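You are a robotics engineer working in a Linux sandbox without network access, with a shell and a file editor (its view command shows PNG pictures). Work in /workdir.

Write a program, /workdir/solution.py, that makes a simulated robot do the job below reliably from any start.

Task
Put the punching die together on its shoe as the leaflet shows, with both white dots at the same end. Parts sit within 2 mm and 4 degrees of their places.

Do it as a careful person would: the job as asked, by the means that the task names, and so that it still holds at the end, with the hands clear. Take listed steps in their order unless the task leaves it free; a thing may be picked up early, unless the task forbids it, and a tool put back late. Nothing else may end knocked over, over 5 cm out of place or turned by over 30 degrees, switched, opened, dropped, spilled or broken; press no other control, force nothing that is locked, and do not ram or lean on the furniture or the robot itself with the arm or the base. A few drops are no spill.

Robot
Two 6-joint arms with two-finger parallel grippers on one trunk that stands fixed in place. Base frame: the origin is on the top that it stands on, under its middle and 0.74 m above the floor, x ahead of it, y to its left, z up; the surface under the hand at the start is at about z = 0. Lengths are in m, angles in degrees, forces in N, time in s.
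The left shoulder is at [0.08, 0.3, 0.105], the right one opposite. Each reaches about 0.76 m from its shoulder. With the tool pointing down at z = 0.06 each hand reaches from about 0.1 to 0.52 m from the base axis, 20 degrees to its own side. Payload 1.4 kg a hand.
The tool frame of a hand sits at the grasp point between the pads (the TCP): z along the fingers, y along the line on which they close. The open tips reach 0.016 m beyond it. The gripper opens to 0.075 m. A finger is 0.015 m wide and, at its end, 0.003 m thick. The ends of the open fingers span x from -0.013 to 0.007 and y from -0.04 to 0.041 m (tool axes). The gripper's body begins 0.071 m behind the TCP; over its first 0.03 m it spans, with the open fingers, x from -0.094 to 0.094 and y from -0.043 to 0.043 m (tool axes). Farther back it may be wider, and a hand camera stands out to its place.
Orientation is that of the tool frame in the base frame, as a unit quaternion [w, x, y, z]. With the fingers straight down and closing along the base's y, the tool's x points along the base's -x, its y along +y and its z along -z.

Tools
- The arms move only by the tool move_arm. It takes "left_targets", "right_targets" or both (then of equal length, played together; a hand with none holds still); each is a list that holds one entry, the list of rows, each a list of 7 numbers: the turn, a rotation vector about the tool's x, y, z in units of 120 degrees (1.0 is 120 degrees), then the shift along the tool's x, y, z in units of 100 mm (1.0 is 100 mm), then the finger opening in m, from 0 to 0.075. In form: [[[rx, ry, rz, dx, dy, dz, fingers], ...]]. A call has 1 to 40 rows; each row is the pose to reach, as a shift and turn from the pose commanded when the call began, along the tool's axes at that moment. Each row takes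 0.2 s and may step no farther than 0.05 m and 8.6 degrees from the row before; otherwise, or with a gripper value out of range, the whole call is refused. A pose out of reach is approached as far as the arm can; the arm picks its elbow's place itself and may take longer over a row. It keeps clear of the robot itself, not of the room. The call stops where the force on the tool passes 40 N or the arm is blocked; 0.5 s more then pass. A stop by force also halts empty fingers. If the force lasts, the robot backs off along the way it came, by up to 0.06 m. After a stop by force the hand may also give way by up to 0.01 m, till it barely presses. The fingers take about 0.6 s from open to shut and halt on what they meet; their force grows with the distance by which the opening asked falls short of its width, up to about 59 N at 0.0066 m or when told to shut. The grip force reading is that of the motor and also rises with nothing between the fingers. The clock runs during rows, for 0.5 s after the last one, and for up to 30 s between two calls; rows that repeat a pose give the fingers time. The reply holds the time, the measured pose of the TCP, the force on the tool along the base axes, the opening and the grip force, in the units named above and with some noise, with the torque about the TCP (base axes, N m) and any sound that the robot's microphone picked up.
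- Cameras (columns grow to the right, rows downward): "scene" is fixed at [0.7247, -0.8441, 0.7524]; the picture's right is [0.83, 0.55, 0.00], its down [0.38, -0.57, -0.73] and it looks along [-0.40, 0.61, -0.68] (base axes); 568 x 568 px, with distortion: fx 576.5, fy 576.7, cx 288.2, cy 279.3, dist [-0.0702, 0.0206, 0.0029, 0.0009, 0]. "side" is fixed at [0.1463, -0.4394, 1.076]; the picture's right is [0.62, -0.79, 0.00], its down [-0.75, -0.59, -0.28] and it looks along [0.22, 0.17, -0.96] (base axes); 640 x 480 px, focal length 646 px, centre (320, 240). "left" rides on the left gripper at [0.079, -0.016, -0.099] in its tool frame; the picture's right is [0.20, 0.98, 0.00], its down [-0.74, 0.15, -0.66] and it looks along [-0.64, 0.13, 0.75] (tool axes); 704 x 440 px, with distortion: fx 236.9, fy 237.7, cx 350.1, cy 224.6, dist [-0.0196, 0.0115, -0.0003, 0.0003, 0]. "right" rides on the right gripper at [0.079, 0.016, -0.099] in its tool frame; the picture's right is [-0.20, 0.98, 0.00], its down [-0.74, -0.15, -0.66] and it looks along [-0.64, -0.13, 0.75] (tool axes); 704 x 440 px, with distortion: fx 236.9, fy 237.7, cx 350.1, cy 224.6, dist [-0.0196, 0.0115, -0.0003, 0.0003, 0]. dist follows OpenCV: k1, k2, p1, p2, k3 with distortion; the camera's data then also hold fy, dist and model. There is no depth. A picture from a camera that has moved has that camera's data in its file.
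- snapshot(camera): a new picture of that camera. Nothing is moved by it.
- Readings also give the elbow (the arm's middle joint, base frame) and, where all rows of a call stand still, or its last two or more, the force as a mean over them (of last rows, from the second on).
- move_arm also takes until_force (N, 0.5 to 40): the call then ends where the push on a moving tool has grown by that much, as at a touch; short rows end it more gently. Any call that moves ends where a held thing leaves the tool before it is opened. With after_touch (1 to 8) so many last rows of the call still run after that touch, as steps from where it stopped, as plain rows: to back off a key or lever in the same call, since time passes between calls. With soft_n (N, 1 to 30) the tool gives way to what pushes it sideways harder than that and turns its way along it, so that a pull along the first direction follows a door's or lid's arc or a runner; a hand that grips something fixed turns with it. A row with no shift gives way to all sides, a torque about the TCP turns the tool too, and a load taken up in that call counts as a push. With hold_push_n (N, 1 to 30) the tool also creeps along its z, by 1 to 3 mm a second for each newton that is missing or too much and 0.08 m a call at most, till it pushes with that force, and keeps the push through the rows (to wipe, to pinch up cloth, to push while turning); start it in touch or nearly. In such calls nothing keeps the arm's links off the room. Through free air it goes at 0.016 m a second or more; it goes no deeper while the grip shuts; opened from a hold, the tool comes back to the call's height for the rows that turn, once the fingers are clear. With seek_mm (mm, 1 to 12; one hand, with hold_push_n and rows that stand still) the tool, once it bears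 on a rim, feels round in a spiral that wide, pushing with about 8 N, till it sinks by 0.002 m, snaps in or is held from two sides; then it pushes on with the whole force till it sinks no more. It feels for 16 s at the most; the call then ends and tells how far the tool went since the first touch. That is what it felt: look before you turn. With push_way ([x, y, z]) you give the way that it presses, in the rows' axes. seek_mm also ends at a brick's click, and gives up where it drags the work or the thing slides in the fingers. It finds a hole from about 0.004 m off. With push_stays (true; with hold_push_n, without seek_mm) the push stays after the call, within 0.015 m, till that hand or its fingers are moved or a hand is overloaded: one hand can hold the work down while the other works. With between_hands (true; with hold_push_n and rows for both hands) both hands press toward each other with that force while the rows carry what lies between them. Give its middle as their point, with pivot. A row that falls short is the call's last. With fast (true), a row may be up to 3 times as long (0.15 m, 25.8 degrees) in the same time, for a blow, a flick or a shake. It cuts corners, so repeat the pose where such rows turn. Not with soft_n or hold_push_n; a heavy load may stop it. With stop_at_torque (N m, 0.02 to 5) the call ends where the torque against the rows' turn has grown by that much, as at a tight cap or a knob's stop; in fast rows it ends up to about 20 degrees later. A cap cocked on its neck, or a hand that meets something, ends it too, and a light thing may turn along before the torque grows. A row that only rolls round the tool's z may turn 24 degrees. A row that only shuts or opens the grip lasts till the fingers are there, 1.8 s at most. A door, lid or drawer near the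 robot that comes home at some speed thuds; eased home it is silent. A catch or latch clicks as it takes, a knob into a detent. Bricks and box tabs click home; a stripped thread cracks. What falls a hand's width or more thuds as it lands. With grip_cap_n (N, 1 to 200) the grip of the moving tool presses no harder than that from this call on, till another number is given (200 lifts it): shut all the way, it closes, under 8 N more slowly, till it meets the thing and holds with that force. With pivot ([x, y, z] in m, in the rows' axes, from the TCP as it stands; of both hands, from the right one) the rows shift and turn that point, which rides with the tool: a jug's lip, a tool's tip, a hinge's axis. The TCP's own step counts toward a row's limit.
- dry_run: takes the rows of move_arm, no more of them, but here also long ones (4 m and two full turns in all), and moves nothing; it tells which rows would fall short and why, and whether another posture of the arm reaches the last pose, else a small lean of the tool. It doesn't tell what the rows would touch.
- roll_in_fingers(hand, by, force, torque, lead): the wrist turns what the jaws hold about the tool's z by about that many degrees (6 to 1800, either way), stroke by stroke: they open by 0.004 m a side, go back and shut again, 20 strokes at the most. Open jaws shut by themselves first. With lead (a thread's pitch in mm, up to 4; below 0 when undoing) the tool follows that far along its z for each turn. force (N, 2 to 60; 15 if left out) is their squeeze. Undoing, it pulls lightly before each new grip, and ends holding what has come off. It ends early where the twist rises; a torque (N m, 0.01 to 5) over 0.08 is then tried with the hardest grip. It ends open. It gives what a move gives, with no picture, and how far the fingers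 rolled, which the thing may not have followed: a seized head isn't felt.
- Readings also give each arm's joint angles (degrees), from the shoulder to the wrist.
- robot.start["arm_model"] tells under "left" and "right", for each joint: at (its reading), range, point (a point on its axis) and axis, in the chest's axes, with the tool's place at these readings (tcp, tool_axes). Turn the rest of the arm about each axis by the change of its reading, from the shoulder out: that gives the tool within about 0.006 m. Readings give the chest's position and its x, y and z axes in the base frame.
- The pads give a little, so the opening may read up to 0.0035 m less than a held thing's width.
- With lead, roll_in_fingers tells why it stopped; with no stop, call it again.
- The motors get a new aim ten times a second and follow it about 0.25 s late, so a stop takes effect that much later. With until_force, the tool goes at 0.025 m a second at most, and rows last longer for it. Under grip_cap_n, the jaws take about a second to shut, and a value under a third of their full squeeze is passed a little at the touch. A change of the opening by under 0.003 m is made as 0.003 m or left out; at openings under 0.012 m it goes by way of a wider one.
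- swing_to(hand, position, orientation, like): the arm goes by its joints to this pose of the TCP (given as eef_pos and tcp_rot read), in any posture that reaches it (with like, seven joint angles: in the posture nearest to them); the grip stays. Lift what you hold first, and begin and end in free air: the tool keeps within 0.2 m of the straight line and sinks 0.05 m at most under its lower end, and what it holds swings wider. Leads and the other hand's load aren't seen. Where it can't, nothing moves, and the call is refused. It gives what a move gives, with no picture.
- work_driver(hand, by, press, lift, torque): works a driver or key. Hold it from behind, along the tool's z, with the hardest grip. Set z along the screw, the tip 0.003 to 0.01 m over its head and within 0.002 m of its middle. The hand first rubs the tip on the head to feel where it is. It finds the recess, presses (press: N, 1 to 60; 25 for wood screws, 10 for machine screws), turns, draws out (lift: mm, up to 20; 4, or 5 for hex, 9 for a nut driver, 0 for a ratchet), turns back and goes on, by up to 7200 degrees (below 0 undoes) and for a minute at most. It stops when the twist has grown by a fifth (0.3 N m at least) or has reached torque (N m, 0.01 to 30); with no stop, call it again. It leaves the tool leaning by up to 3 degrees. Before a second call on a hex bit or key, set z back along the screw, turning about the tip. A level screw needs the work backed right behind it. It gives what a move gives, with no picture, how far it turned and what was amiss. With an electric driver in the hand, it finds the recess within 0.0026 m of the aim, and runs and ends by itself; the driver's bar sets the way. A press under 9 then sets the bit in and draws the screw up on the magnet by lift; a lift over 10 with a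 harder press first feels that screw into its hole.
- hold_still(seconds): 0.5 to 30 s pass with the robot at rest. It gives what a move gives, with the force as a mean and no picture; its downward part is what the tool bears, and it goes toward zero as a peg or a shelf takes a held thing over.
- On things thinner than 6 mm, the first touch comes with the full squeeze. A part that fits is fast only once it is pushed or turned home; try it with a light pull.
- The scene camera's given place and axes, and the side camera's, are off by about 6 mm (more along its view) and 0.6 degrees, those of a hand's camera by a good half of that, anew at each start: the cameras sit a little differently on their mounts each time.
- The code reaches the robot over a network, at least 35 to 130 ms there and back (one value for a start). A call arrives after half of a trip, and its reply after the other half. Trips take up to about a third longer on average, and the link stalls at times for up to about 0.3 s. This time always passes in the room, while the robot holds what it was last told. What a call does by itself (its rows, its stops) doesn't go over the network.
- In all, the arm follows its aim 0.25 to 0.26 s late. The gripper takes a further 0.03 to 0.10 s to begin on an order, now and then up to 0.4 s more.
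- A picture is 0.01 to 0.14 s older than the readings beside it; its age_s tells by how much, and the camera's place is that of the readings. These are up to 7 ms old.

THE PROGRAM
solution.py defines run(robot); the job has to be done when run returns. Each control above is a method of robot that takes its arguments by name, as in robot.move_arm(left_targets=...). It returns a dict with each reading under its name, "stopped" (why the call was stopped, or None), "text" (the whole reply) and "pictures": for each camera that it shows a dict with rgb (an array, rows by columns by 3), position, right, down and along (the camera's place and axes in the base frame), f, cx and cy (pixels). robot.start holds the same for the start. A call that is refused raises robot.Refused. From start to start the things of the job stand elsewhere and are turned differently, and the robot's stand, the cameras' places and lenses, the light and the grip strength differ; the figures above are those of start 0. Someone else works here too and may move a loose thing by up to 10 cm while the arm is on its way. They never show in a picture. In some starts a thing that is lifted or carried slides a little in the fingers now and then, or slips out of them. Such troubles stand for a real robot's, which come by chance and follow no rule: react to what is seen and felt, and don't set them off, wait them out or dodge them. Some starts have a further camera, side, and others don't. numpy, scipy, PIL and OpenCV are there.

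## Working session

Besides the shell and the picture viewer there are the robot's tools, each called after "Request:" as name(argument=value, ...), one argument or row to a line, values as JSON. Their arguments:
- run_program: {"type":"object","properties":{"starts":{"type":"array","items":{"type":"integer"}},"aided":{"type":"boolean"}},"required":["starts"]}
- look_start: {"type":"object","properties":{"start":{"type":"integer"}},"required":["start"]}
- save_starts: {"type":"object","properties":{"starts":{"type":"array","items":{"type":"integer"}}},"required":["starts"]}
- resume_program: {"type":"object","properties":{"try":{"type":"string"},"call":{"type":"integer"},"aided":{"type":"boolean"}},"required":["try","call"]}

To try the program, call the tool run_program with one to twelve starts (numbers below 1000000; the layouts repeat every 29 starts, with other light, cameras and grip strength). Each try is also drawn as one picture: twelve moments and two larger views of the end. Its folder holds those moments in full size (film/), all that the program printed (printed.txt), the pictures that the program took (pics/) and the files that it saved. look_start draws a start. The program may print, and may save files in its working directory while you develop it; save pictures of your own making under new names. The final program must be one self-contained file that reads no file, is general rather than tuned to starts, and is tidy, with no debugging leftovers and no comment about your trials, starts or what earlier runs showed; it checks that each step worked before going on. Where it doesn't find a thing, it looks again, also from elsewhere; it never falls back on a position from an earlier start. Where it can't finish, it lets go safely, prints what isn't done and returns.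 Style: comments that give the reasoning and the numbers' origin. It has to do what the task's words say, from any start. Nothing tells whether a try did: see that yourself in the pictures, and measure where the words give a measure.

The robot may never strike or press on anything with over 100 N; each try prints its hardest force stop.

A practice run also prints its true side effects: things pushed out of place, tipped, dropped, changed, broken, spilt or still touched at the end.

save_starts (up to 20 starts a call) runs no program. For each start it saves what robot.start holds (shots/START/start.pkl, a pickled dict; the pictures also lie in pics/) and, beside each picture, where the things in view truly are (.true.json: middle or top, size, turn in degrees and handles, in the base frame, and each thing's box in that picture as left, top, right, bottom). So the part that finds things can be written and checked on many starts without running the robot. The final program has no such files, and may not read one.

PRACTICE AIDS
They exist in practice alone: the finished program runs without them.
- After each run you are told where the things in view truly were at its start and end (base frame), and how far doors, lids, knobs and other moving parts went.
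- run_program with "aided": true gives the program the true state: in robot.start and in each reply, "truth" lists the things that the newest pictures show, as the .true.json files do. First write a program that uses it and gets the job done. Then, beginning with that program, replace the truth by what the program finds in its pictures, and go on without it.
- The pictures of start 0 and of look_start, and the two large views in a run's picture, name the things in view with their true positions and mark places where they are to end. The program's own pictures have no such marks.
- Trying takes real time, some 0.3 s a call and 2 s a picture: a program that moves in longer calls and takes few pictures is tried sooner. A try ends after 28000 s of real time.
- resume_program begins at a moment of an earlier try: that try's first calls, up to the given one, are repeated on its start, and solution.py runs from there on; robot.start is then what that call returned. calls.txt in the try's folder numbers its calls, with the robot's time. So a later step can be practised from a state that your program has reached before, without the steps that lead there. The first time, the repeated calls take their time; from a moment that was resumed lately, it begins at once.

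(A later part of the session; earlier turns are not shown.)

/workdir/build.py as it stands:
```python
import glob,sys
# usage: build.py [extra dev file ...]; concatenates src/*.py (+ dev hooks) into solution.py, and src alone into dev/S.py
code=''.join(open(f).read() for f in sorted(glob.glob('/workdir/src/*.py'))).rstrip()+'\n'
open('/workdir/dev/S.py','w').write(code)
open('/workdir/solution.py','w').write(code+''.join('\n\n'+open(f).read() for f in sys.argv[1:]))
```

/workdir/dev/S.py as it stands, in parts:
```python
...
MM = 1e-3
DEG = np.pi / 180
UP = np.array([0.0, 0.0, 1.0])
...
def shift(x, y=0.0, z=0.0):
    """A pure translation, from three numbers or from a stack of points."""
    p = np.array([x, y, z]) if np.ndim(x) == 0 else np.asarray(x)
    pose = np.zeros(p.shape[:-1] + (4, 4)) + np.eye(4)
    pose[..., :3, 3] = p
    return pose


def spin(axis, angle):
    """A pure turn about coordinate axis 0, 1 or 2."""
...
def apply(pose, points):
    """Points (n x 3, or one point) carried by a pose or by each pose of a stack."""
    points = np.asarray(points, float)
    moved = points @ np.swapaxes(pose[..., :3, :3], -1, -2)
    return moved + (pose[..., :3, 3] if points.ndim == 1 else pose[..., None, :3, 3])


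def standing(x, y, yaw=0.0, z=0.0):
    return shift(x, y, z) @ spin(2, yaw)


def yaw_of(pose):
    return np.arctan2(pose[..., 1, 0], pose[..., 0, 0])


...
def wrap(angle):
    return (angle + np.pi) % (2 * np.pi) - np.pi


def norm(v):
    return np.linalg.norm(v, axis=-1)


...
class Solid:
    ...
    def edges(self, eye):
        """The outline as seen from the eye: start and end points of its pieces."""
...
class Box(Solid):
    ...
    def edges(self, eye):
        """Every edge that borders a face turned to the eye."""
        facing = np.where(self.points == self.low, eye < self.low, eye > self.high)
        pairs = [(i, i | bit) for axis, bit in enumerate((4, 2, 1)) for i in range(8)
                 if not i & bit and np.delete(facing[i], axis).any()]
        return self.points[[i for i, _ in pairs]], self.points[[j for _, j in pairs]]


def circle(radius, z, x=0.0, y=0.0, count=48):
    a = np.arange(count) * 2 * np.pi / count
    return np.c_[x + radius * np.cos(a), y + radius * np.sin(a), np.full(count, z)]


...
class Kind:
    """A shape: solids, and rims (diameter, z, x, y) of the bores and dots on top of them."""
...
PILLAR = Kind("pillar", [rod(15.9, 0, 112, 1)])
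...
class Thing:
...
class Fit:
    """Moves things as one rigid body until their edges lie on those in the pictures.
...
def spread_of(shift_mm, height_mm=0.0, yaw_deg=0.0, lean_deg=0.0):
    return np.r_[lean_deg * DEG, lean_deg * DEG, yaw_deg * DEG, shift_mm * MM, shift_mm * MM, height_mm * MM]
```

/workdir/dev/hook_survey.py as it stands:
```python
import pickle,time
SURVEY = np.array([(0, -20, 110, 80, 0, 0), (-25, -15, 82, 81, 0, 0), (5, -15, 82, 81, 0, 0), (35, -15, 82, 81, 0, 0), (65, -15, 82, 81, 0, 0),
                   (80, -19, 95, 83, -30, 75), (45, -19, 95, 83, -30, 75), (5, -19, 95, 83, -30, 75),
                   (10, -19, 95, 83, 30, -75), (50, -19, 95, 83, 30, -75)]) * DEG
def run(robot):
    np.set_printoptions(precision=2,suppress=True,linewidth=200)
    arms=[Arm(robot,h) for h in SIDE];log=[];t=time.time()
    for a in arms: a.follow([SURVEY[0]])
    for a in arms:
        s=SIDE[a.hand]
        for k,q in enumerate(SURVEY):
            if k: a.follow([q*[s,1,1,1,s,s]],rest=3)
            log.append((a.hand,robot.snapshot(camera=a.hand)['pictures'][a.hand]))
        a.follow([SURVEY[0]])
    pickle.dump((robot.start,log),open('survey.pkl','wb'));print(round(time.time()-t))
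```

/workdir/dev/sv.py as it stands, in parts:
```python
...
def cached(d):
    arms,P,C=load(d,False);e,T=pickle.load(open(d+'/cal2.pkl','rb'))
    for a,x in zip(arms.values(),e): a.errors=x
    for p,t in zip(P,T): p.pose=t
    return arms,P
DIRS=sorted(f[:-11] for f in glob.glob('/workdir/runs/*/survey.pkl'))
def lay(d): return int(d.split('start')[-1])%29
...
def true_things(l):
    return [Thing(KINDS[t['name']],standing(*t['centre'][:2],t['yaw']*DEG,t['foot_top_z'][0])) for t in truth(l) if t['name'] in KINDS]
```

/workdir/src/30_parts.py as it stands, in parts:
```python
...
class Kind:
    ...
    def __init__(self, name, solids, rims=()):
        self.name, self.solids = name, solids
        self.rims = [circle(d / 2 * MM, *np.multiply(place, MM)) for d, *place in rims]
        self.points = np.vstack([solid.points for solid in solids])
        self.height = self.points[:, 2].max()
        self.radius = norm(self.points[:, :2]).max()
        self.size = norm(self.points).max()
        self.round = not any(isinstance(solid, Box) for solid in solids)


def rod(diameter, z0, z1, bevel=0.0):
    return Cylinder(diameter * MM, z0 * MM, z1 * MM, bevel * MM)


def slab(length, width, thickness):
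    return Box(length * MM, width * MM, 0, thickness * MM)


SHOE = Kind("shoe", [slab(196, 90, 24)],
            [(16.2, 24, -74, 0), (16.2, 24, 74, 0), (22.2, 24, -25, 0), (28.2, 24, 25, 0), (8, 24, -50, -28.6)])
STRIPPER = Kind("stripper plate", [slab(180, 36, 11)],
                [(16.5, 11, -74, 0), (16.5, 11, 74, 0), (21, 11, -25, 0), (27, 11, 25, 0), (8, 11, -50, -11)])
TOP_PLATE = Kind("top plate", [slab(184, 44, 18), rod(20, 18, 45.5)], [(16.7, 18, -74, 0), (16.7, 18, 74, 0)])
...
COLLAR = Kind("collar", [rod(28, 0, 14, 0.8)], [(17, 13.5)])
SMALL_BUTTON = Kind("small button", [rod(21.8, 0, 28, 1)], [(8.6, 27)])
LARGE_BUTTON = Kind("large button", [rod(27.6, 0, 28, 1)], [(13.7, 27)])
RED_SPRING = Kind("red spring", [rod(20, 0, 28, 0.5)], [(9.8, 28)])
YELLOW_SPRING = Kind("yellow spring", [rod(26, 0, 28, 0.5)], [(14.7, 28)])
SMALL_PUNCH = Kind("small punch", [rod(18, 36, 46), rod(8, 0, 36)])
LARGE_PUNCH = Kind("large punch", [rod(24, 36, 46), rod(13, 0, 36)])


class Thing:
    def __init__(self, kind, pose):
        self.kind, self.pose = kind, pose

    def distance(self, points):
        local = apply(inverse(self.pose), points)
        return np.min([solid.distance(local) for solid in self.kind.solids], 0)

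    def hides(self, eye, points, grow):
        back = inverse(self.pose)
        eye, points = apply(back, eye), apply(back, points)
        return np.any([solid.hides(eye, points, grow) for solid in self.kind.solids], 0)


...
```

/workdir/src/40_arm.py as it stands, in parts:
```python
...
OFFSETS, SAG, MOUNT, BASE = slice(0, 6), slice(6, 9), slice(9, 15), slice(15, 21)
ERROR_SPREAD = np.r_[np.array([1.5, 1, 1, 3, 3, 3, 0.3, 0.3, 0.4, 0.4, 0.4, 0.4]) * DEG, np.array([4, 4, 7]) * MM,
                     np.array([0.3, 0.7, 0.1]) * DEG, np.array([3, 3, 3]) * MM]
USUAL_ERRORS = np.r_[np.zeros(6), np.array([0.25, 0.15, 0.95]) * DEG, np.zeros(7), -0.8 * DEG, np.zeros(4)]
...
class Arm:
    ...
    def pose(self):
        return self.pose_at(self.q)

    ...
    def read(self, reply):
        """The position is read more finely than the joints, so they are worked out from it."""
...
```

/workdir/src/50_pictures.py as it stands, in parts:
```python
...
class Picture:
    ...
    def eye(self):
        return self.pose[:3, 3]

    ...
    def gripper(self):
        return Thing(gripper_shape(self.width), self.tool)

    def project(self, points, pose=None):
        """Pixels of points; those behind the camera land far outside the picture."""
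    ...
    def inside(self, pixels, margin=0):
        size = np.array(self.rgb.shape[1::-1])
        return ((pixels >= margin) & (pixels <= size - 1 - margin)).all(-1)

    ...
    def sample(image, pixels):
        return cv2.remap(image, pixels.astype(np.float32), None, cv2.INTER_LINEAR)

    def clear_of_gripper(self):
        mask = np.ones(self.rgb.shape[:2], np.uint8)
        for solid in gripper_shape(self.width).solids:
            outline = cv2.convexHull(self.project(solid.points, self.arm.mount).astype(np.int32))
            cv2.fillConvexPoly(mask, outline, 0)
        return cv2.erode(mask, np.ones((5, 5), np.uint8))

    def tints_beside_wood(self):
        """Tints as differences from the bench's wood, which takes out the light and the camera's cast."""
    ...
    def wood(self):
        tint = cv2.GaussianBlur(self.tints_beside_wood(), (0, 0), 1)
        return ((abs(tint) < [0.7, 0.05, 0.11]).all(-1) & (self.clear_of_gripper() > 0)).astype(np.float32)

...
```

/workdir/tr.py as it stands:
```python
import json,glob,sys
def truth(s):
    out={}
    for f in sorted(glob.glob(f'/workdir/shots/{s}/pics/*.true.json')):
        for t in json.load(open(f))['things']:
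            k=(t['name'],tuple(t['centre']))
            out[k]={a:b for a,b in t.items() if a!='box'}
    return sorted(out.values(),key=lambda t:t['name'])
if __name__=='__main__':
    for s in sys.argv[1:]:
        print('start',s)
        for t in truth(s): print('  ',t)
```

```bash
cd /workdir; sed -i 's/np.array(\[1.5, 1, 1, 3, 3, 3/np.array([0.5, 1, 1, 3, 3, 3/; s/np.array(\[3, 3, 3\]) \* MM\]/np.array([8, 5, 3]) * MM]/' src/40_arm.py; python3 build.py dev/hook_survey.py; python3 dev/sv.py | grep -v start | awk '{print}' | cut -c1-8,75-140 | paste - - ;  python3 dev/f1.py
```

```text
   r [-06  3.2 -0.  -1.3 -0.   4.3  1.7 -1.9]	   l [-06 -6.3 -0.1 -0.7 -0.  -4.2 -1.6 -0.2]
   r [ 04  0.   0.1 -0.2  0.   5.9  2.1 -3.1]	   l [-08 -0.2  0.1 -0.8 -0.  -5.3 -2.1 -0.9]
   r [-07 -4.8 -0.  -0.6 -0.   0.2  0.2  1.1]	   l [ 03 -1.2 -0.  -0.5  0.   0.7 -0.7  0.3]
   r [-0   9.   0.  -0.3 -0.  -5.7  2.2 -1.9]	   l [ 06 -2.1  0.1 -0.7  0.   6.5 -2.1 -3. ]
   r [-08  5.9 -0.2 -0.9 -0.  -3.2  1.1 -1.2]	   l [ 01 -3.1  0.1 -1.2  0.   4.4 -1.6 -1.5]
   r [ 07 -6.5  0.1 -1.3  0.  -7.8  0.5  1.7]	   l [ 06  3.4 -0.4 -0.3  0.   8.  -0.8 -2.7]
   r [-06 -1.7  0.3 -2.1 -0.   9.7 -1.2  0.1]	   l [ -0.1  -1.3  -1.1   0.6   0.    0.   -0.  -10.    0.8   3.5]
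   r [-03 -0.2 -0.1 -1.2 -0.   3.6  0.5 -0.9]	   l [ 08 -2.  -0.1 -0.9  0.  -3.6 -0.2  0.4]
   r [-05 -1.4 -0.1 -0.8 -0.   4.8 -1.9  1.9]	   l [ 05 -0.4 -0.1 -0.7  0.  -4.6  2.2  1.7]
   r [ 08 -0.9  0.2 -1.1  0.  -7.7 -0.7 -0.4]	   l [ 02  0.9 -0.1 -1.2  0.   8.1  0.4 -1.5]
   r [-01  4.2 -0.1 -1.  -0.  -2.7 -3.8 -1. ]	   l [ 07  5.2  0.  -0.7  0.   3.2  3.3 -3.1]
102 1.2 mean err [ 0.74 -2.79] max 4.7 nonaffine 0.4 0.7
105 1.1 mean err [-2.31 -3.84] max 8.3 nonaffine 0.8 3.6
108 1.0 mean err [-5.51  0.14] max 7.8 nonaffine 0.4 0.9
110 1.0 mean err [-1.51 -0.4 ] max 3.2 nonaffine 0.4 0.7
111 1.1 mean err [-4.48  3.04] max 6.2 nonaffine 0.4 0.8
113 1.2 mean err [-4.42 -0.98] max 9.8 nonaffine 3.2 7.0
124 1.2 mean err [ 3.32 -1.  ] max 10.2 nonaffine 3.0 6.1
126 1.1 mean err [ 6.18 -0.12] max 8.0 nonaffine 1.5 4.1
127 1.0 mean err [8.64 0.8 ] max 11.1 nonaffine 0.3 0.5
129 1.0 mean err [1.88 1.14] max 3.6 nonaffine 0.4 0.6
132 1.0 mean err [-4.24 -0.54] max 10.5 nonaffine 3.3 6.3
shoe            mean [-0.55 -0.19 -0.33  0.77] min [-0.61 -0.2  -0.34  0.65] max [-0.46 -0.17 -0.3   0.85]
pillar          mean [-0.19 -0.12 -0.22  0.47] min [-0.55 -0.15 -0.26  0.14] max [0.42 0.04 0.02 0.61]
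large button    mean [-0.22 -0.12 -0.22  0.63] min [-0.49 -0.16 -0.27  0.19] max [ 0.24 -0.05 -0.08  0.8 ]
large punch     mean [-0.96 -0.15 -0.3   0.83] min [-1.21 -0.16 -0.33  0.12] max [-0.51 -0.05 -0.11  0.9 ]
red spring      mean [-0.36  0.53 -0.14  0.87] min [-0.75  0.48 -0.17  0.32] max [-0.23  0.64 -0.06  0.92]
small button    mean [-0.2  -0.11 -0.2   0.64] min [-0.55 -0.15 -0.25  0.2 ] max [-0.03 -0.07 -0.12  0.84]
small punch     mean [-0.89 -0.13 -0.3   0.76] min [-1.2  -0.16 -0.32  0.17] max [-0.51 -0.02 -0.07  0.93]
collar          mean [-0.56  0.16  0.32  0.76] min [-0.67  0.11  0.2   0.29] max [-0.18  0.2   0.41  0.85]
stripper plate  mean [-0.36 -0.34 -0.46  0.78] min [-0.48 -0.38 -0.51  0.24] max [-0.19 -0.22 -0.32  0.82]
top plate       mean [-0.02 -0.13 -0.22  0.69] min [-0.08 -0.16 -0.27  0.64] max [ 0.51 -0.09 -0.16  0.85]
yellow spring   mean [-0.1   0.06  0.58  0.78] min [-0.25  0.03  0.36  0.34] max [0.01 0.06 0.65 0.84]
```

```bash
cd /workdir
cat > dev/l1.py <<'E'
from sv import *
d=[x for x in DIRS if x.endswith('129')][0];arms,P=cached(d);T=truth(lay(d));off=np.array([1.9,1.1,0])*MM
L=[t for t in T if t['name']=='leaflet'][0];LP=standing(*(L['centre'][:2]+off[:2]),L['yaw']*DEG)
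def comp(pose,xs,ys,z,P):
    g=np.stack(np.meshgrid(xs,ys),-1);X=apply(pose,np.dstack([g,np.full(g.shape[:2],z)]));V=0;W=1e-9
    for p in P:
        uv=p.project(X);w=((p.sample(p.clear_of_gripper().astype(np.float32),uv)>.99)/norm(X-p.eye)**3)[...,None]**2;V=V+w*p.sample(p.rgb.astype(np.float32),uv);W=W+w
    return (V/W).astype(np.uint8)
ims=[]
for p in (P[2],P[12]):
    im=cv2.resize(p.rgb,None,fx=1.5,fy=1.5)
    c=apply(LP,np.array([[-210,-96,0],[210,-96,0],[210,96,265],[-210,96,265]])*MM);pts=np.vstack([np.linspace(a,b,30) for a,b in zip(c,np.roll(c,-1,0))])
    for u in p.project(pts)*1.5: cv2.circle(im,tuple(u.astype(int)),1,(255,0,0),-1)
    x,y=np.clip((p.project(c.mean(0))*1.5).astype(int)-[250,200],0,[1056-500,660-400]);ims.append(im[y:y+400,x:x+500])
d=[x for x in DIRS if x.endswith('110')][0];arms,P=cached(d);pl=[t for t in true_things(lay(d)) if t.kind is PILLAR];RP=standing(*(pl[0].pose[:2,3]+[-.0015,-.0004]),-45*DEG)
r=[comp(RP,np.arange(-.08,.253,.001),np.arange(-.05,.05,.001),z,P) for z in(.02,.025,.03)]
r=np.vstack(r);r=cv2.resize(r,(1000//2,450//1));r=np.hstack([r,r*0])[:,:1000]
for x in range(0,330,50): cv2.line(r,(int((x+30)*1.5),0),(int((x+30)*1.5),12),(255,255,255))
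cv2.imwrite('/workdir/v/a.png',np.vstack([np.hstack(ims),r[:,:1000]])[...,::-1])
E
python3 dev/l1.py
```

```text
(no output)
```

View /workdir/v/a.png

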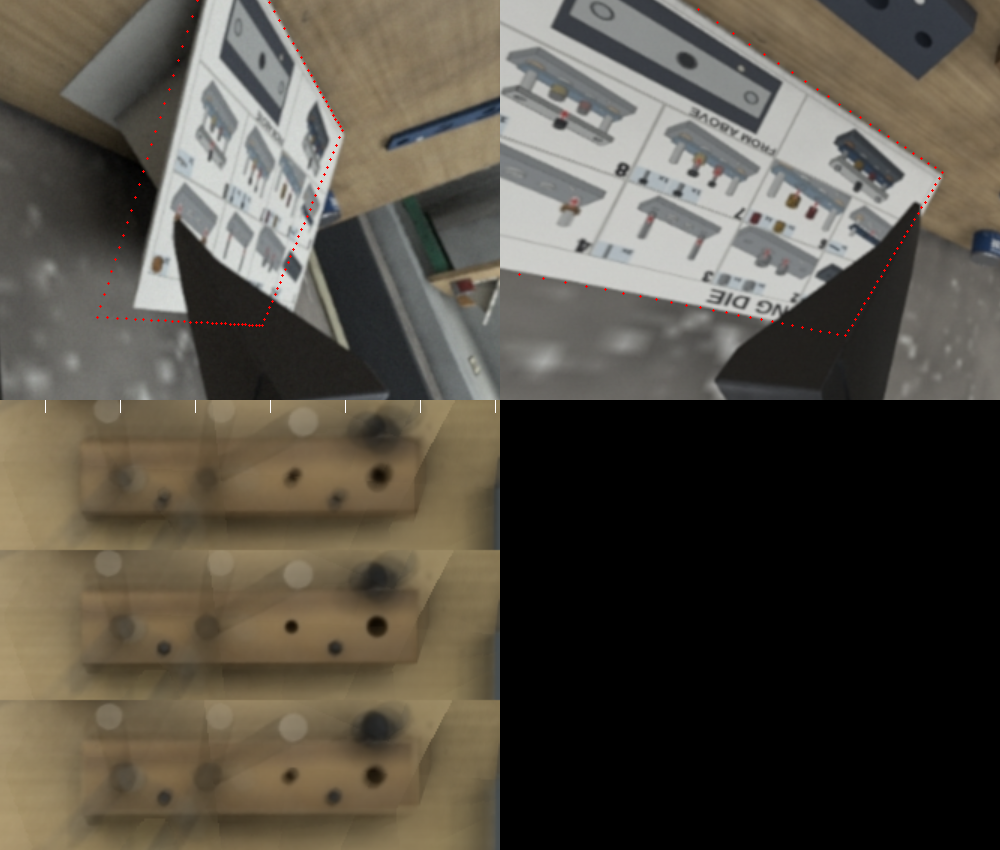

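```bash
cd /workdir; cat > dev/l2.py <<'E'
from sv import *
for d in DIRS[:2]+DIRS[7:10]:
    arms,P=cached(d);T=truth(lay(d));L=[t for t in T if t['name']=='leaflet'][0];LP=standing(*L['centre'][:2],L['yaw']*DEG);o=[]
    for yt in(35,45,50,55,60,65,75):
        c=np.array([[-210,-96,0],[210,-96,0],[210,yt,265],[-210,yt,265]])*MM;K=Kind('l',[Solid(np.vstack([c,c+[0,.001,-.0005]]))]);t=Thing(K,LP)
        f=Fit([t],[p for p in P if p.inside(p.project(LP[:3,3]))],spread_of(8,0,1),reaches=(8,5,3,1.5));o.append(f.support)
    pl=[t for t in true_things(lay(d)) if t.kind is PILLAR];print(np.array(o))
    p=P[2];tt=p.tints_beside_wood();print(p.sample(tt,p.project(apply(LP,np.array([[x,-85,18] for x in(-200,-100,0,100,200)])*MM))[None])[0].mean(0))
E
python3 dev/l2.py
```

```text
[0.38 0.54 0.6  0.6  0.48 0.34 0.3 ]
[ 0.21 -0.15 -0.25]
[0.41 0.55 0.59 0.67 0.49 0.33 0.24]
[ 0.3  -0.13 -0.22]
[0.58 0.73 0.79 0.69 0.58 0.57 0.5 ]
[ 0.3  -0.15 -0.24]
[0.4  0.43 0.47 0.54 0.5  0.44 0.31]
[ 0.1  -0.1  -0.15]
[0.41 0.47 0.51 0.53 0.49 0.4  0.34]
[ 0.25 -0.14 -0.24]
```

```bash
cd /workdir; python3 - <<'E'
f='src/30_parts.py';s=open(f).read()
s=s.replace('''LARGE_PUNCH = Kind("large punch", [rod(24, 36, 46), rod(13, 0, 36)])
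''','''LARGE_PUNCH = Kind("large punch", [rod(24, 36, 46), rod(13, 0, 36)])
RACK = Kind("rack", [slab(222, 48, 25)])
# The leaflet leans back by 30 degrees on an easel; its face looks along -y.
LEAFLET_FACE = np.array([(-210, -96, 0), (210, -96, 0), (210, 54, 265), (-210, 54, 265)]) * MM
LEAFLET = Kind("leaflet", [Solid(np.vstack([LEAFLET_FACE, LEAFLET_FACE + [0, MM, 0]]))])
EASEL = Kind("easel", [Solid(np.vstack([LEAFLET_FACE, LEAFLET_FACE[:2] * [1, -1, 1]]))])
DOTS = {SHOE: SHOE.rims[-1].mean(0), STRIPPER: STRIPPER.rims[-1].mean(0)}
''')
open(f,'w').write(s)
E
cat > src/65_find.py <<'E'
# ---------------------------------------------------------------------------
# Finding things. The pictures are laid over each other at the height of a
# kind's top, where only that kind is sharp. Patches of its colour and size
# are then tried against the pictures' edges.
# ---------------------------------------------------------------------------

# Tints beside the wood, with their spreads, as read off the parts' tops in many pictures.
STEEL = (-0.1, -0.13, -0.23), (0.45, 0.05, 0.08)
BLACK = (-1.05, -0.15, -0.30), (0.3, 0.05, 0.08)
TINTS = {
    LEAFLET: ((0.3, -0.15, -0.25), (0.3, 0.05, 0.08)),
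    SHOE: ((-0.58, -0.19, -0.33), (0.25, 0.04, 0.07)),
    STRIPPER: ((-0.38, -0.36, -0.48), (0.3, 0.08, 0.1)),
    TOP_PLATE: ((0.15, -0.14, -0.24), (0.35, 0.05, 0.07)),
    RACK: ((-0.2, 0.09, 0.04), (0.25, 0.04, 0.08)),
    PILLAR: STEEL, SMALL_BUTTON: STEEL, LARGE_BUTTON: STEEL, SMALL_PUNCH: BLACK, LARGE_PUNCH: BLACK,
    COLLAR: ((-0.5, 0.17, 0.36), (0.35, 0.07, 0.16)),
    RED_SPRING: ((-0.4, 0.55, -0.13), (0.35, 0.2, 0.15)),
    YELLOW_SPRING: ((-0.1, 0.06, 0.65), (0.35, 0.06, 0.25)),
}
PILLAR_IN_RACK = 4 * MM  # the rack's holes end this far over the bench
SURE = 0.2  # a find's colour share times its edge support; real parts reach twice this and more


def clear_views(pictures, thing, others, count):
    """The pictures that show the thing's top largest."""
    top = thing.pose[:3, 3] + UP * thing.kind.height / 2
    marks = np.vstack([top, apply(thing.pose, thing.kind.points[::1 + len(thing.kind.points) // 8])])
    worth = []
    for picture in pictures:
        seen = picture.inside(picture.project(marks), 6) & ~picture.gripper.hides(picture.eye, marks, 2 * MM)
        for other in others:
            if other is not thing and other.kind.size > 0.1:
                seen &= ~other.hides(picture.eye, marks, -3 * MM)
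        worth.append(seen.mean() ** 2 * abs(picture.eye[2] - top[2]) / norm(top - picture.eye) ** 3)
    return [pictures[i] for i in np.argsort(worth)[::-1][:count] if worth[i] > 0.1 * max(worth)]


def dot_contrast(thing, pictures):
    """How much lighter the white dot's place is than the same place at the other end."""
    places = apply(thing.pose, DOTS[thing.kind] * np.array([[1, 1, 1], [-1, -1, 1]]))
    levels = []
    for picture in pictures:
        pixels = picture.project(places)
        seen = picture.inside(pixels, 2) & ~picture.gripper.hides(picture.eye, places, 2 * MM)
        levels.append(np.where(seen, picture.sample(picture.tints_beside_wood(), pixels[None])[0, :, 0], np.nan))
    plain = TINTS[thing.kind][0][0]
    here, there = (np.median(seen[seen == seen]) if (seen == seen).any() else None for seen in np.reshape(levels, (-1, 2)).T)
    if here is None or there is None:  # a dot is lighter than its plate by 0.8 or so
        return 0.0 if here is there else here - plain - 0.4 if there is None else plain + 0.4 - there
    return here - there


class Sweep:
    CELL, COARSE = 2 * MM, 5

    def __init__(self, pictures, low, high):
        self.pictures, self.low = pictures, np.array(low, float)
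        counts = np.ceil((np.array(high) - self.low) / (self.CELL * self.COARSE)).astype(int)
        self.shape = tuple(counts * self.COARSE)
        self.knots = self.spot(np.moveaxis(np.indices(counts), 0, -1) * self.COARSE + (self.COARSE - 1) / 2)
        self.tints = [picture.tints_beside_wood() for picture in pictures]
        self.clear = [picture.clear_of_gripper().astype(np.float32) for picture in pictures]

    def spot(self, cells):
        return self.low + np.asarray(cells) * self.CELL

    def views(self, images, z):
        """Each image as it falls on the level z, and how much its picture can tell there."""
        knots = np.dstack([self.knots, np.full(self.knots.shape[:2], z)])
        for picture, image, clear in zip(self.pictures, images, self.clear):
            pixels = picture.project(knots)
            if picture.eye[2] > z + 0.01 and picture.inside(pixels).any():
                size = (picture.eye[2] - z) / norm(knots - picture.eye) ** 3
                pixels, size = (cv2.resize(a.astype(np.float32), self.shape[::-1]) for a in (pixels, size ** 1.5))
                yield picture.sample(image, pixels), size * (picture.sample(clear, pixels) > 0.99)

    def share(self, tint, z):
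        """For each cell of the level z, the share of the pictures that show that tint there."""
        mean, spread = np.float32(tint)
        alike = [np.exp(-0.25 * (((image - mean) / spread) ** 2 @ np.ones(3, np.float32))) for image in self.tints]
        total, weights = np.zeros((2,) + self.shape, np.float32)
        for view, weight in self.views(alike, z):
            total += view * weight
            weights += weight
        return total / (weights + 0.3)

    def seen_against_wood(self, levels):
        """For each level, the cells that some picture shows in front of bare wood: they are empty."""
        woods = [cv2.erode(picture.wood(), np.ones((3, 3))) for picture in self.pictures]
        return [np.any([(view > 0.99) & (weight > 0.3) for view, weight in self.views(woods, z)], 0) for z in levels]

    @staticmethod
    def peaks(score, count, apart):
        score = score.copy()
        for _ in range(count):
            cell = np.unravel_index(score.argmax(), score.shape)
            if score[cell] < 0.1:
                return
            yield cell
            cv2.circle(score, (int(cell[1]), int(cell[0])), int(apart), 0, -1)

    def round_guesses(self, kind, foot, free):
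        radius = norm(np.moveaxis(np.indices((25, 25)), 0, -1) - 12) * self.CELL
        bore = norm(kind.rims[0][0, :2]) if kind.rims else -1
        top = (radius > bore) & (radius < kind.radius - 0.5 * MM)
        around = (radius > kind.radius + 3 * MM) & (radius < kind.radius + 9 * MM)
        score = cv2.filter2D(self.share(TINTS[kind], foot + kind.height), -1, top / top.sum() - around / around.sum()) * free
        return [(standing(*self.spot(cell), z=foot), score[cell]) for cell in self.peaks(score, 5, 8)]

    def flat_guesses(self, layers, free, turn):
        """layers: (share, low corner, high corner, width of a border that lacks the tint), in the kind's frame."""
        offsets = (np.moveaxis(np.indices((125, 125)), 0, -1) - 62) * 2 * self.CELL
        yaws = np.arange(0, turn, 5 * DEG)
        scores = np.zeros((len(yaws),) + free[::2, ::2].shape, np.float32)
        for share, low, high, border in layers:
            share = cv2.blur(share, (3, 3))[::2, ::2]
            for score, yaw in zip(scores, yaws):
                local = offsets @ spin(2, yaw)[:2, :2]
                outside = np.maximum(low - local, local - high).max(-1)
                on, beside = outside < 0, (outside > 2 * MM) & (outside < border)
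                score += cv2.filter2D(share, -1, on / on.sum() - beside / beside.sum()) / len(layers)
        best = scores.max(0) * free[::2, ::2]
        return [(standing(*self.spot(np.multiply(cell, 2)), yaws[scores[:, cell[0], cell[1]].argmax()]), best[cell])
                for cell in self.peaks(best, 3, 6)]

    def guesses(self, kind, others, foot):
        cells = self.spot(np.moveaxis(np.indices(self.shape)[:, ::2, ::2], 0, -1))
        points = np.dstack([cells, np.full(cells.shape[:2], 5 * MM)])
        free = np.ones(cells.shape[:2], np.float32)
        for other in others:
            if not (kind is PILLAR and other.kind is RACK):
                free *= other.distance(points) > 4 * MM
        free = cv2.resize(free, self.shape[::-1], interpolation=cv2.INTER_NEAREST)
        if kind.round:
            return self.round_guesses(kind, foot, free)
        if kind is LEAFLET:
            # A level cut through the sloping sheet is a strip, and the higher the farther back.
            front, back = LEAFLET_FACE[0], LEAFLET_FACE[2]
            cuts = [front + (back - front) * z / back[2] for z in (0.0, 0.07, 0.14)]
            return self.flat_guesses([(self.share(TINTS[kind], z), np.array([-0.21, y]), np.array([0.21, y + 0.025]), 0.025)
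                                      for _, y, z in cuts], free, 2 * np.pi)
        plate = kind.solids[0]
        return self.flat_guesses([(self.share(TINTS[kind], plate.high[2]), plate.low[:2], plate.high[:2], 0.014)], free, np.pi)

    def candidates(self, kind, others):
        """Things of that kind which the pictures may show, each with its score."""
        found = []
        for pose, colour in self.guesses(kind, others, PILLAR_IN_RACK if kind is PILLAR else 0.0):
            thing = Thing(kind, pose)
            views = clear_views(self.pictures, thing, others, 5)
            reaches = (10, 6, 4, 2.5) if kind is LEAFLET else (5, 3, 1.5)
            fit = Fit([thing], views, spread_of(4 if kind.round else 8, yaw_deg=0 if kind.round else 3), others, reaches=reaches)
            thing.pose = fit.move @ thing.pose
            if kind in DOTS:
                if dot_contrast(thing, views[:3]) < 0:
                    thing.pose = thing.pose @ spin(2, np.pi)
                fit = Fit([thing], views, spread_of(3, yaw_deg=2), others, reaches=(3, 1.5))
                thing.pose = fit.move @ thing.pose
            found.append((fit.support * np.sqrt(colour), thing))
        return found

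    def find(self, kinds, others):
        """One thing for each entry of kinds, as far as they are found. Large ones first: they hide small ones."""
        things = []
        for group in [[kind] for kind in kinds if not kind.round] + [[kind for kind in kinds if kind.round]]:
            found = [one for kind in dict.fromkeys(group) for one in self.candidates(kind, others + things)]
            for score, thing in sorted(found, key=lambda one: -one[0]):
                taken = any(other.kind.round and norm(other.pose[:2, 3] - thing.pose[:2, 3]) < 0.018 for other in things)
                if score > SURE and thing.kind in group and not taken:
                    group.remove(thing.kind)
                    things.append(thing)
                    if thing.kind is LEAFLET:
                        others = others + [Thing(EASEL, thing.pose)]
        return things


E
python3 build.py dev/hook_survey.py
cat > dev/d1.py <<'E'
from sv import *
ALL=[LEAFLET,SHOE,STRIPPER,TOP_PLATE,RACK,PILLAR,PILLAR,COLLAR,COLLAR,SMALL_BUTTON,LARGE_BUTTON,RED_SPRING,YELLOW_SPRING,SMALL_PUNCH,LARGE_PUNCH]
import collections
TS=collections.defaultdict(list);FS=collections.defaultdict(list)
orig=Sweep.candidates
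def cand(self,kind,others):
    r=orig(self,kind,others);LOG.extend(r);return r
Sweep.candidates=cand
for d in (sys.argv[1:] or DIRS):
    arms,P=cached(d);TT=true_things(lay(d));t0=time.time();LOG=[]
    TT+=[Thing(LEAFLET,standing(*t['centre'][:2],t['yaw']*DEG)) for t in truth(lay(d)) if t['name']=='leaflet']
    pl=sorted([t.pose for t in TT if t.kind is PILLAR],key=lambda T:T[:3,3]@T[:3,0]);TT.append(Thing(RACK,pl[0]@shift(.085,0,-.004)))
    F=Sweep(P,(-.1,-.75),(.9,.75)).find(list(ALL),[]);o=''
    def good(f): return any(t.kind is f.kind and norm(t.pose[:2,3]-f.pose[:2,3])<.016 and (f.kind.round or abs(wrap((yaw_of(t.pose)-yaw_of(f.pose))*(2 if f.kind in(RACK,TOP_PLATE) else 1)))<.08) for t in TT)
    for s,f in LOG: (TS if good(f) else FS)[f.kind.name].append(s)
    left=list(ALL)
    for f in F:
        left.remove(f.kind)
        if not good(f): o+=f' BAD {f.kind.name} {f.pose[:2,3].round(3)} {np.degrees(yaw_of(f.pose)):.0f}'
    print(d[-3:],round(time.time()-t0,1),o,'missing',[k.name for k in left])
    pickle.dump([(f.kind.name,f.pose) for f in F],open(d+'/found.pkl','wb'))
for k in dict.fromkeys(ALL): print(k.name.ljust(15),len(TS[k.name]),np.sort(TS[k.name])[:4],'false',np.sort(FS[k.name])[-4:])
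E
python3 dev/d1.py
```

```text
102 7.1  missing ['leaflet']
105 6.4  missing ['leaflet']
108 6.7  missing ['leaflet']
110 7.0  missing ['leaflet']
111 7.0  missing ['leaflet']
113 7.5  missing ['leaflet']
124 7.1  missing ['leaflet']
126 7.2  BAD rack [0.28 0.31] 90 missing ['leaflet']
127 6.9  missing ['leaflet']
129 7.5  missing ['leaflet']
132 6.9  missing ['leaflet']
leaflet         0 [] false [nan nan nan nan]
shoe            11 [0.59 0.59 0.63 0.64] false [0.29 0.3  0.31 0.33]
stripper plate  11 [0.47 0.51 0.57 0.6 ] false [0.39 0.41 0.41 0.41]
top plate       11 [0.5  0.51 0.52 0.53] false [0.29 0.3  0.34 0.36]
rack            10 [0.21 0.22 0.23 0.25] false [0.21 0.21 0.22 0.24]
pillar          22 [0.36 0.37 0.39 0.39] false [0.09 0.1  0.11 0.14]
collar          26 [0.06 0.08 0.1  0.12] false [0.13 0.16 0.16 0.16]
small button    11 [0.39 0.46 0.48 0.51] false [0.32 0.32 0.37 0.42]
large button    11 [0.45 0.46 0.49 0.52] false [0.23 0.24 0.3  0.36]
red spring      13 [0.07 0.11 0.61 0.61] false [0.05 0.06 0.07]
yellow spring   19 [0.05 0.06 0.06 0.07] false [0.08 0.08 0.08 0.1 ]
small punch     11 [0.45 0.49 0.54 0.57] false [0.28 0.33 0.37 0.37]
large punch     11 [0.55 0.55 0.57 0.59] false [0.16 0.17 0.19 0.23]/workdir/dev/S.py:936: RuntimeWarning: invalid value encountered in divide
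  score = cv2.filter2D(self.share(TINTS[kind], foot + kind.height), -1, top / top.sum() - around / around.sum()) * free
```

```bash
cd /workdir; python3 - <<'E'
f='src/30_parts.py';s=open(f).read()
s=s.replace("not any(isinstance(solid, Box) for solid in solids)","all(isinstance(solid, Cylinder) for solid in solids)")
s=s.replace('RACK = Kind("rack", [slab(222, 48, 25)])','RACK = Kind("rack", [slab(222, 48, 25)], [(17, 25, -85, 0), (17, 25, -28.3, 0), (9.5, 25, 28.3, 0), (14.5, 25, 85, 0)])')
open(f,'w').write(s)
f='src/65_find.py';s=open(f).read()
s=s.replace('''            if not (kind is PILLAR and other.kind is RACK):
''','''            if {kind, other.kind} != {PILLAR, RACK}:
''')
s=s.replace('''        if kind is LEAFLET:
''','''        if kind is RACK:
            # It hardly differs from the bench in colour, but the pillars stand in its first two holes.
            pillars = [other.pose[:2, 3] for other in others if other.kind is PILLAR]
            first = RACK.rims[0].mean(0)[0]
            return [(standing(*a, np.arctan2(*(b - a)[::-1])) @ shift(-first), 0.5) for a, b in itertools.permutations(pillars, 2)]
        if kind is LEAFLET:
''',1)
s=s.replace('''    RACK: ((-0.2, 0.09, 0.04), (0.25, 0.04, 0.08)),
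''','')
s=s.replace('''        for group in [[kind] for kind in kinds if not kind.round] + [[kind for kind in kinds if kind.round]]:
''','''        flat = [[kind] for kind in kinds if not kind.round and kind is not RACK]
        for group in flat + [[kind for kind in kinds if kind.round], [RACK] * (RACK in kinds)]:
''').replace("SURE = 0.2  # a find's colour share times its edge support; real parts reach twice this and more","SURE = 0.25  # the least score of a find: its edge support times the root of its colour share; real parts reach 0.35 to 0.7")
s=s.replace("if score > SURE and thing.kind in group and not taken:","if score > SURE and thing.kind in group and not (taken and thing.kind.round):")
open(f,'w').write(s)
E
python3 build.py dev/hook_survey.py;python3 dev/d1.py | grep -v -E "^(shoe|top|red|yel|lar|sma|col|str)"
```

```text
102 8.7  missing []
105 8.8  missing []
108 8.3  missing []
110 8.2  missing []
111 8.3  missing []
113 8.4  missing []
124 8.8  BAD leaflet [0.61 0.21] -94 missing []
126 8.7  missing []
127 8.6  missing []
129 8.8  missing []
132 8.7  missing []
leaflet         15 [0.23 0.27 0.27 0.28] false [0.24 0.25 0.26 0.36]
rack            11 [0.32 0.34 0.35 0.37] false [0.19 0.19 0.2  0.2 ]
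pillar          22 [0.31 0.32 0.33 0.34] false [0.09 0.1  0.11 0.14]
```

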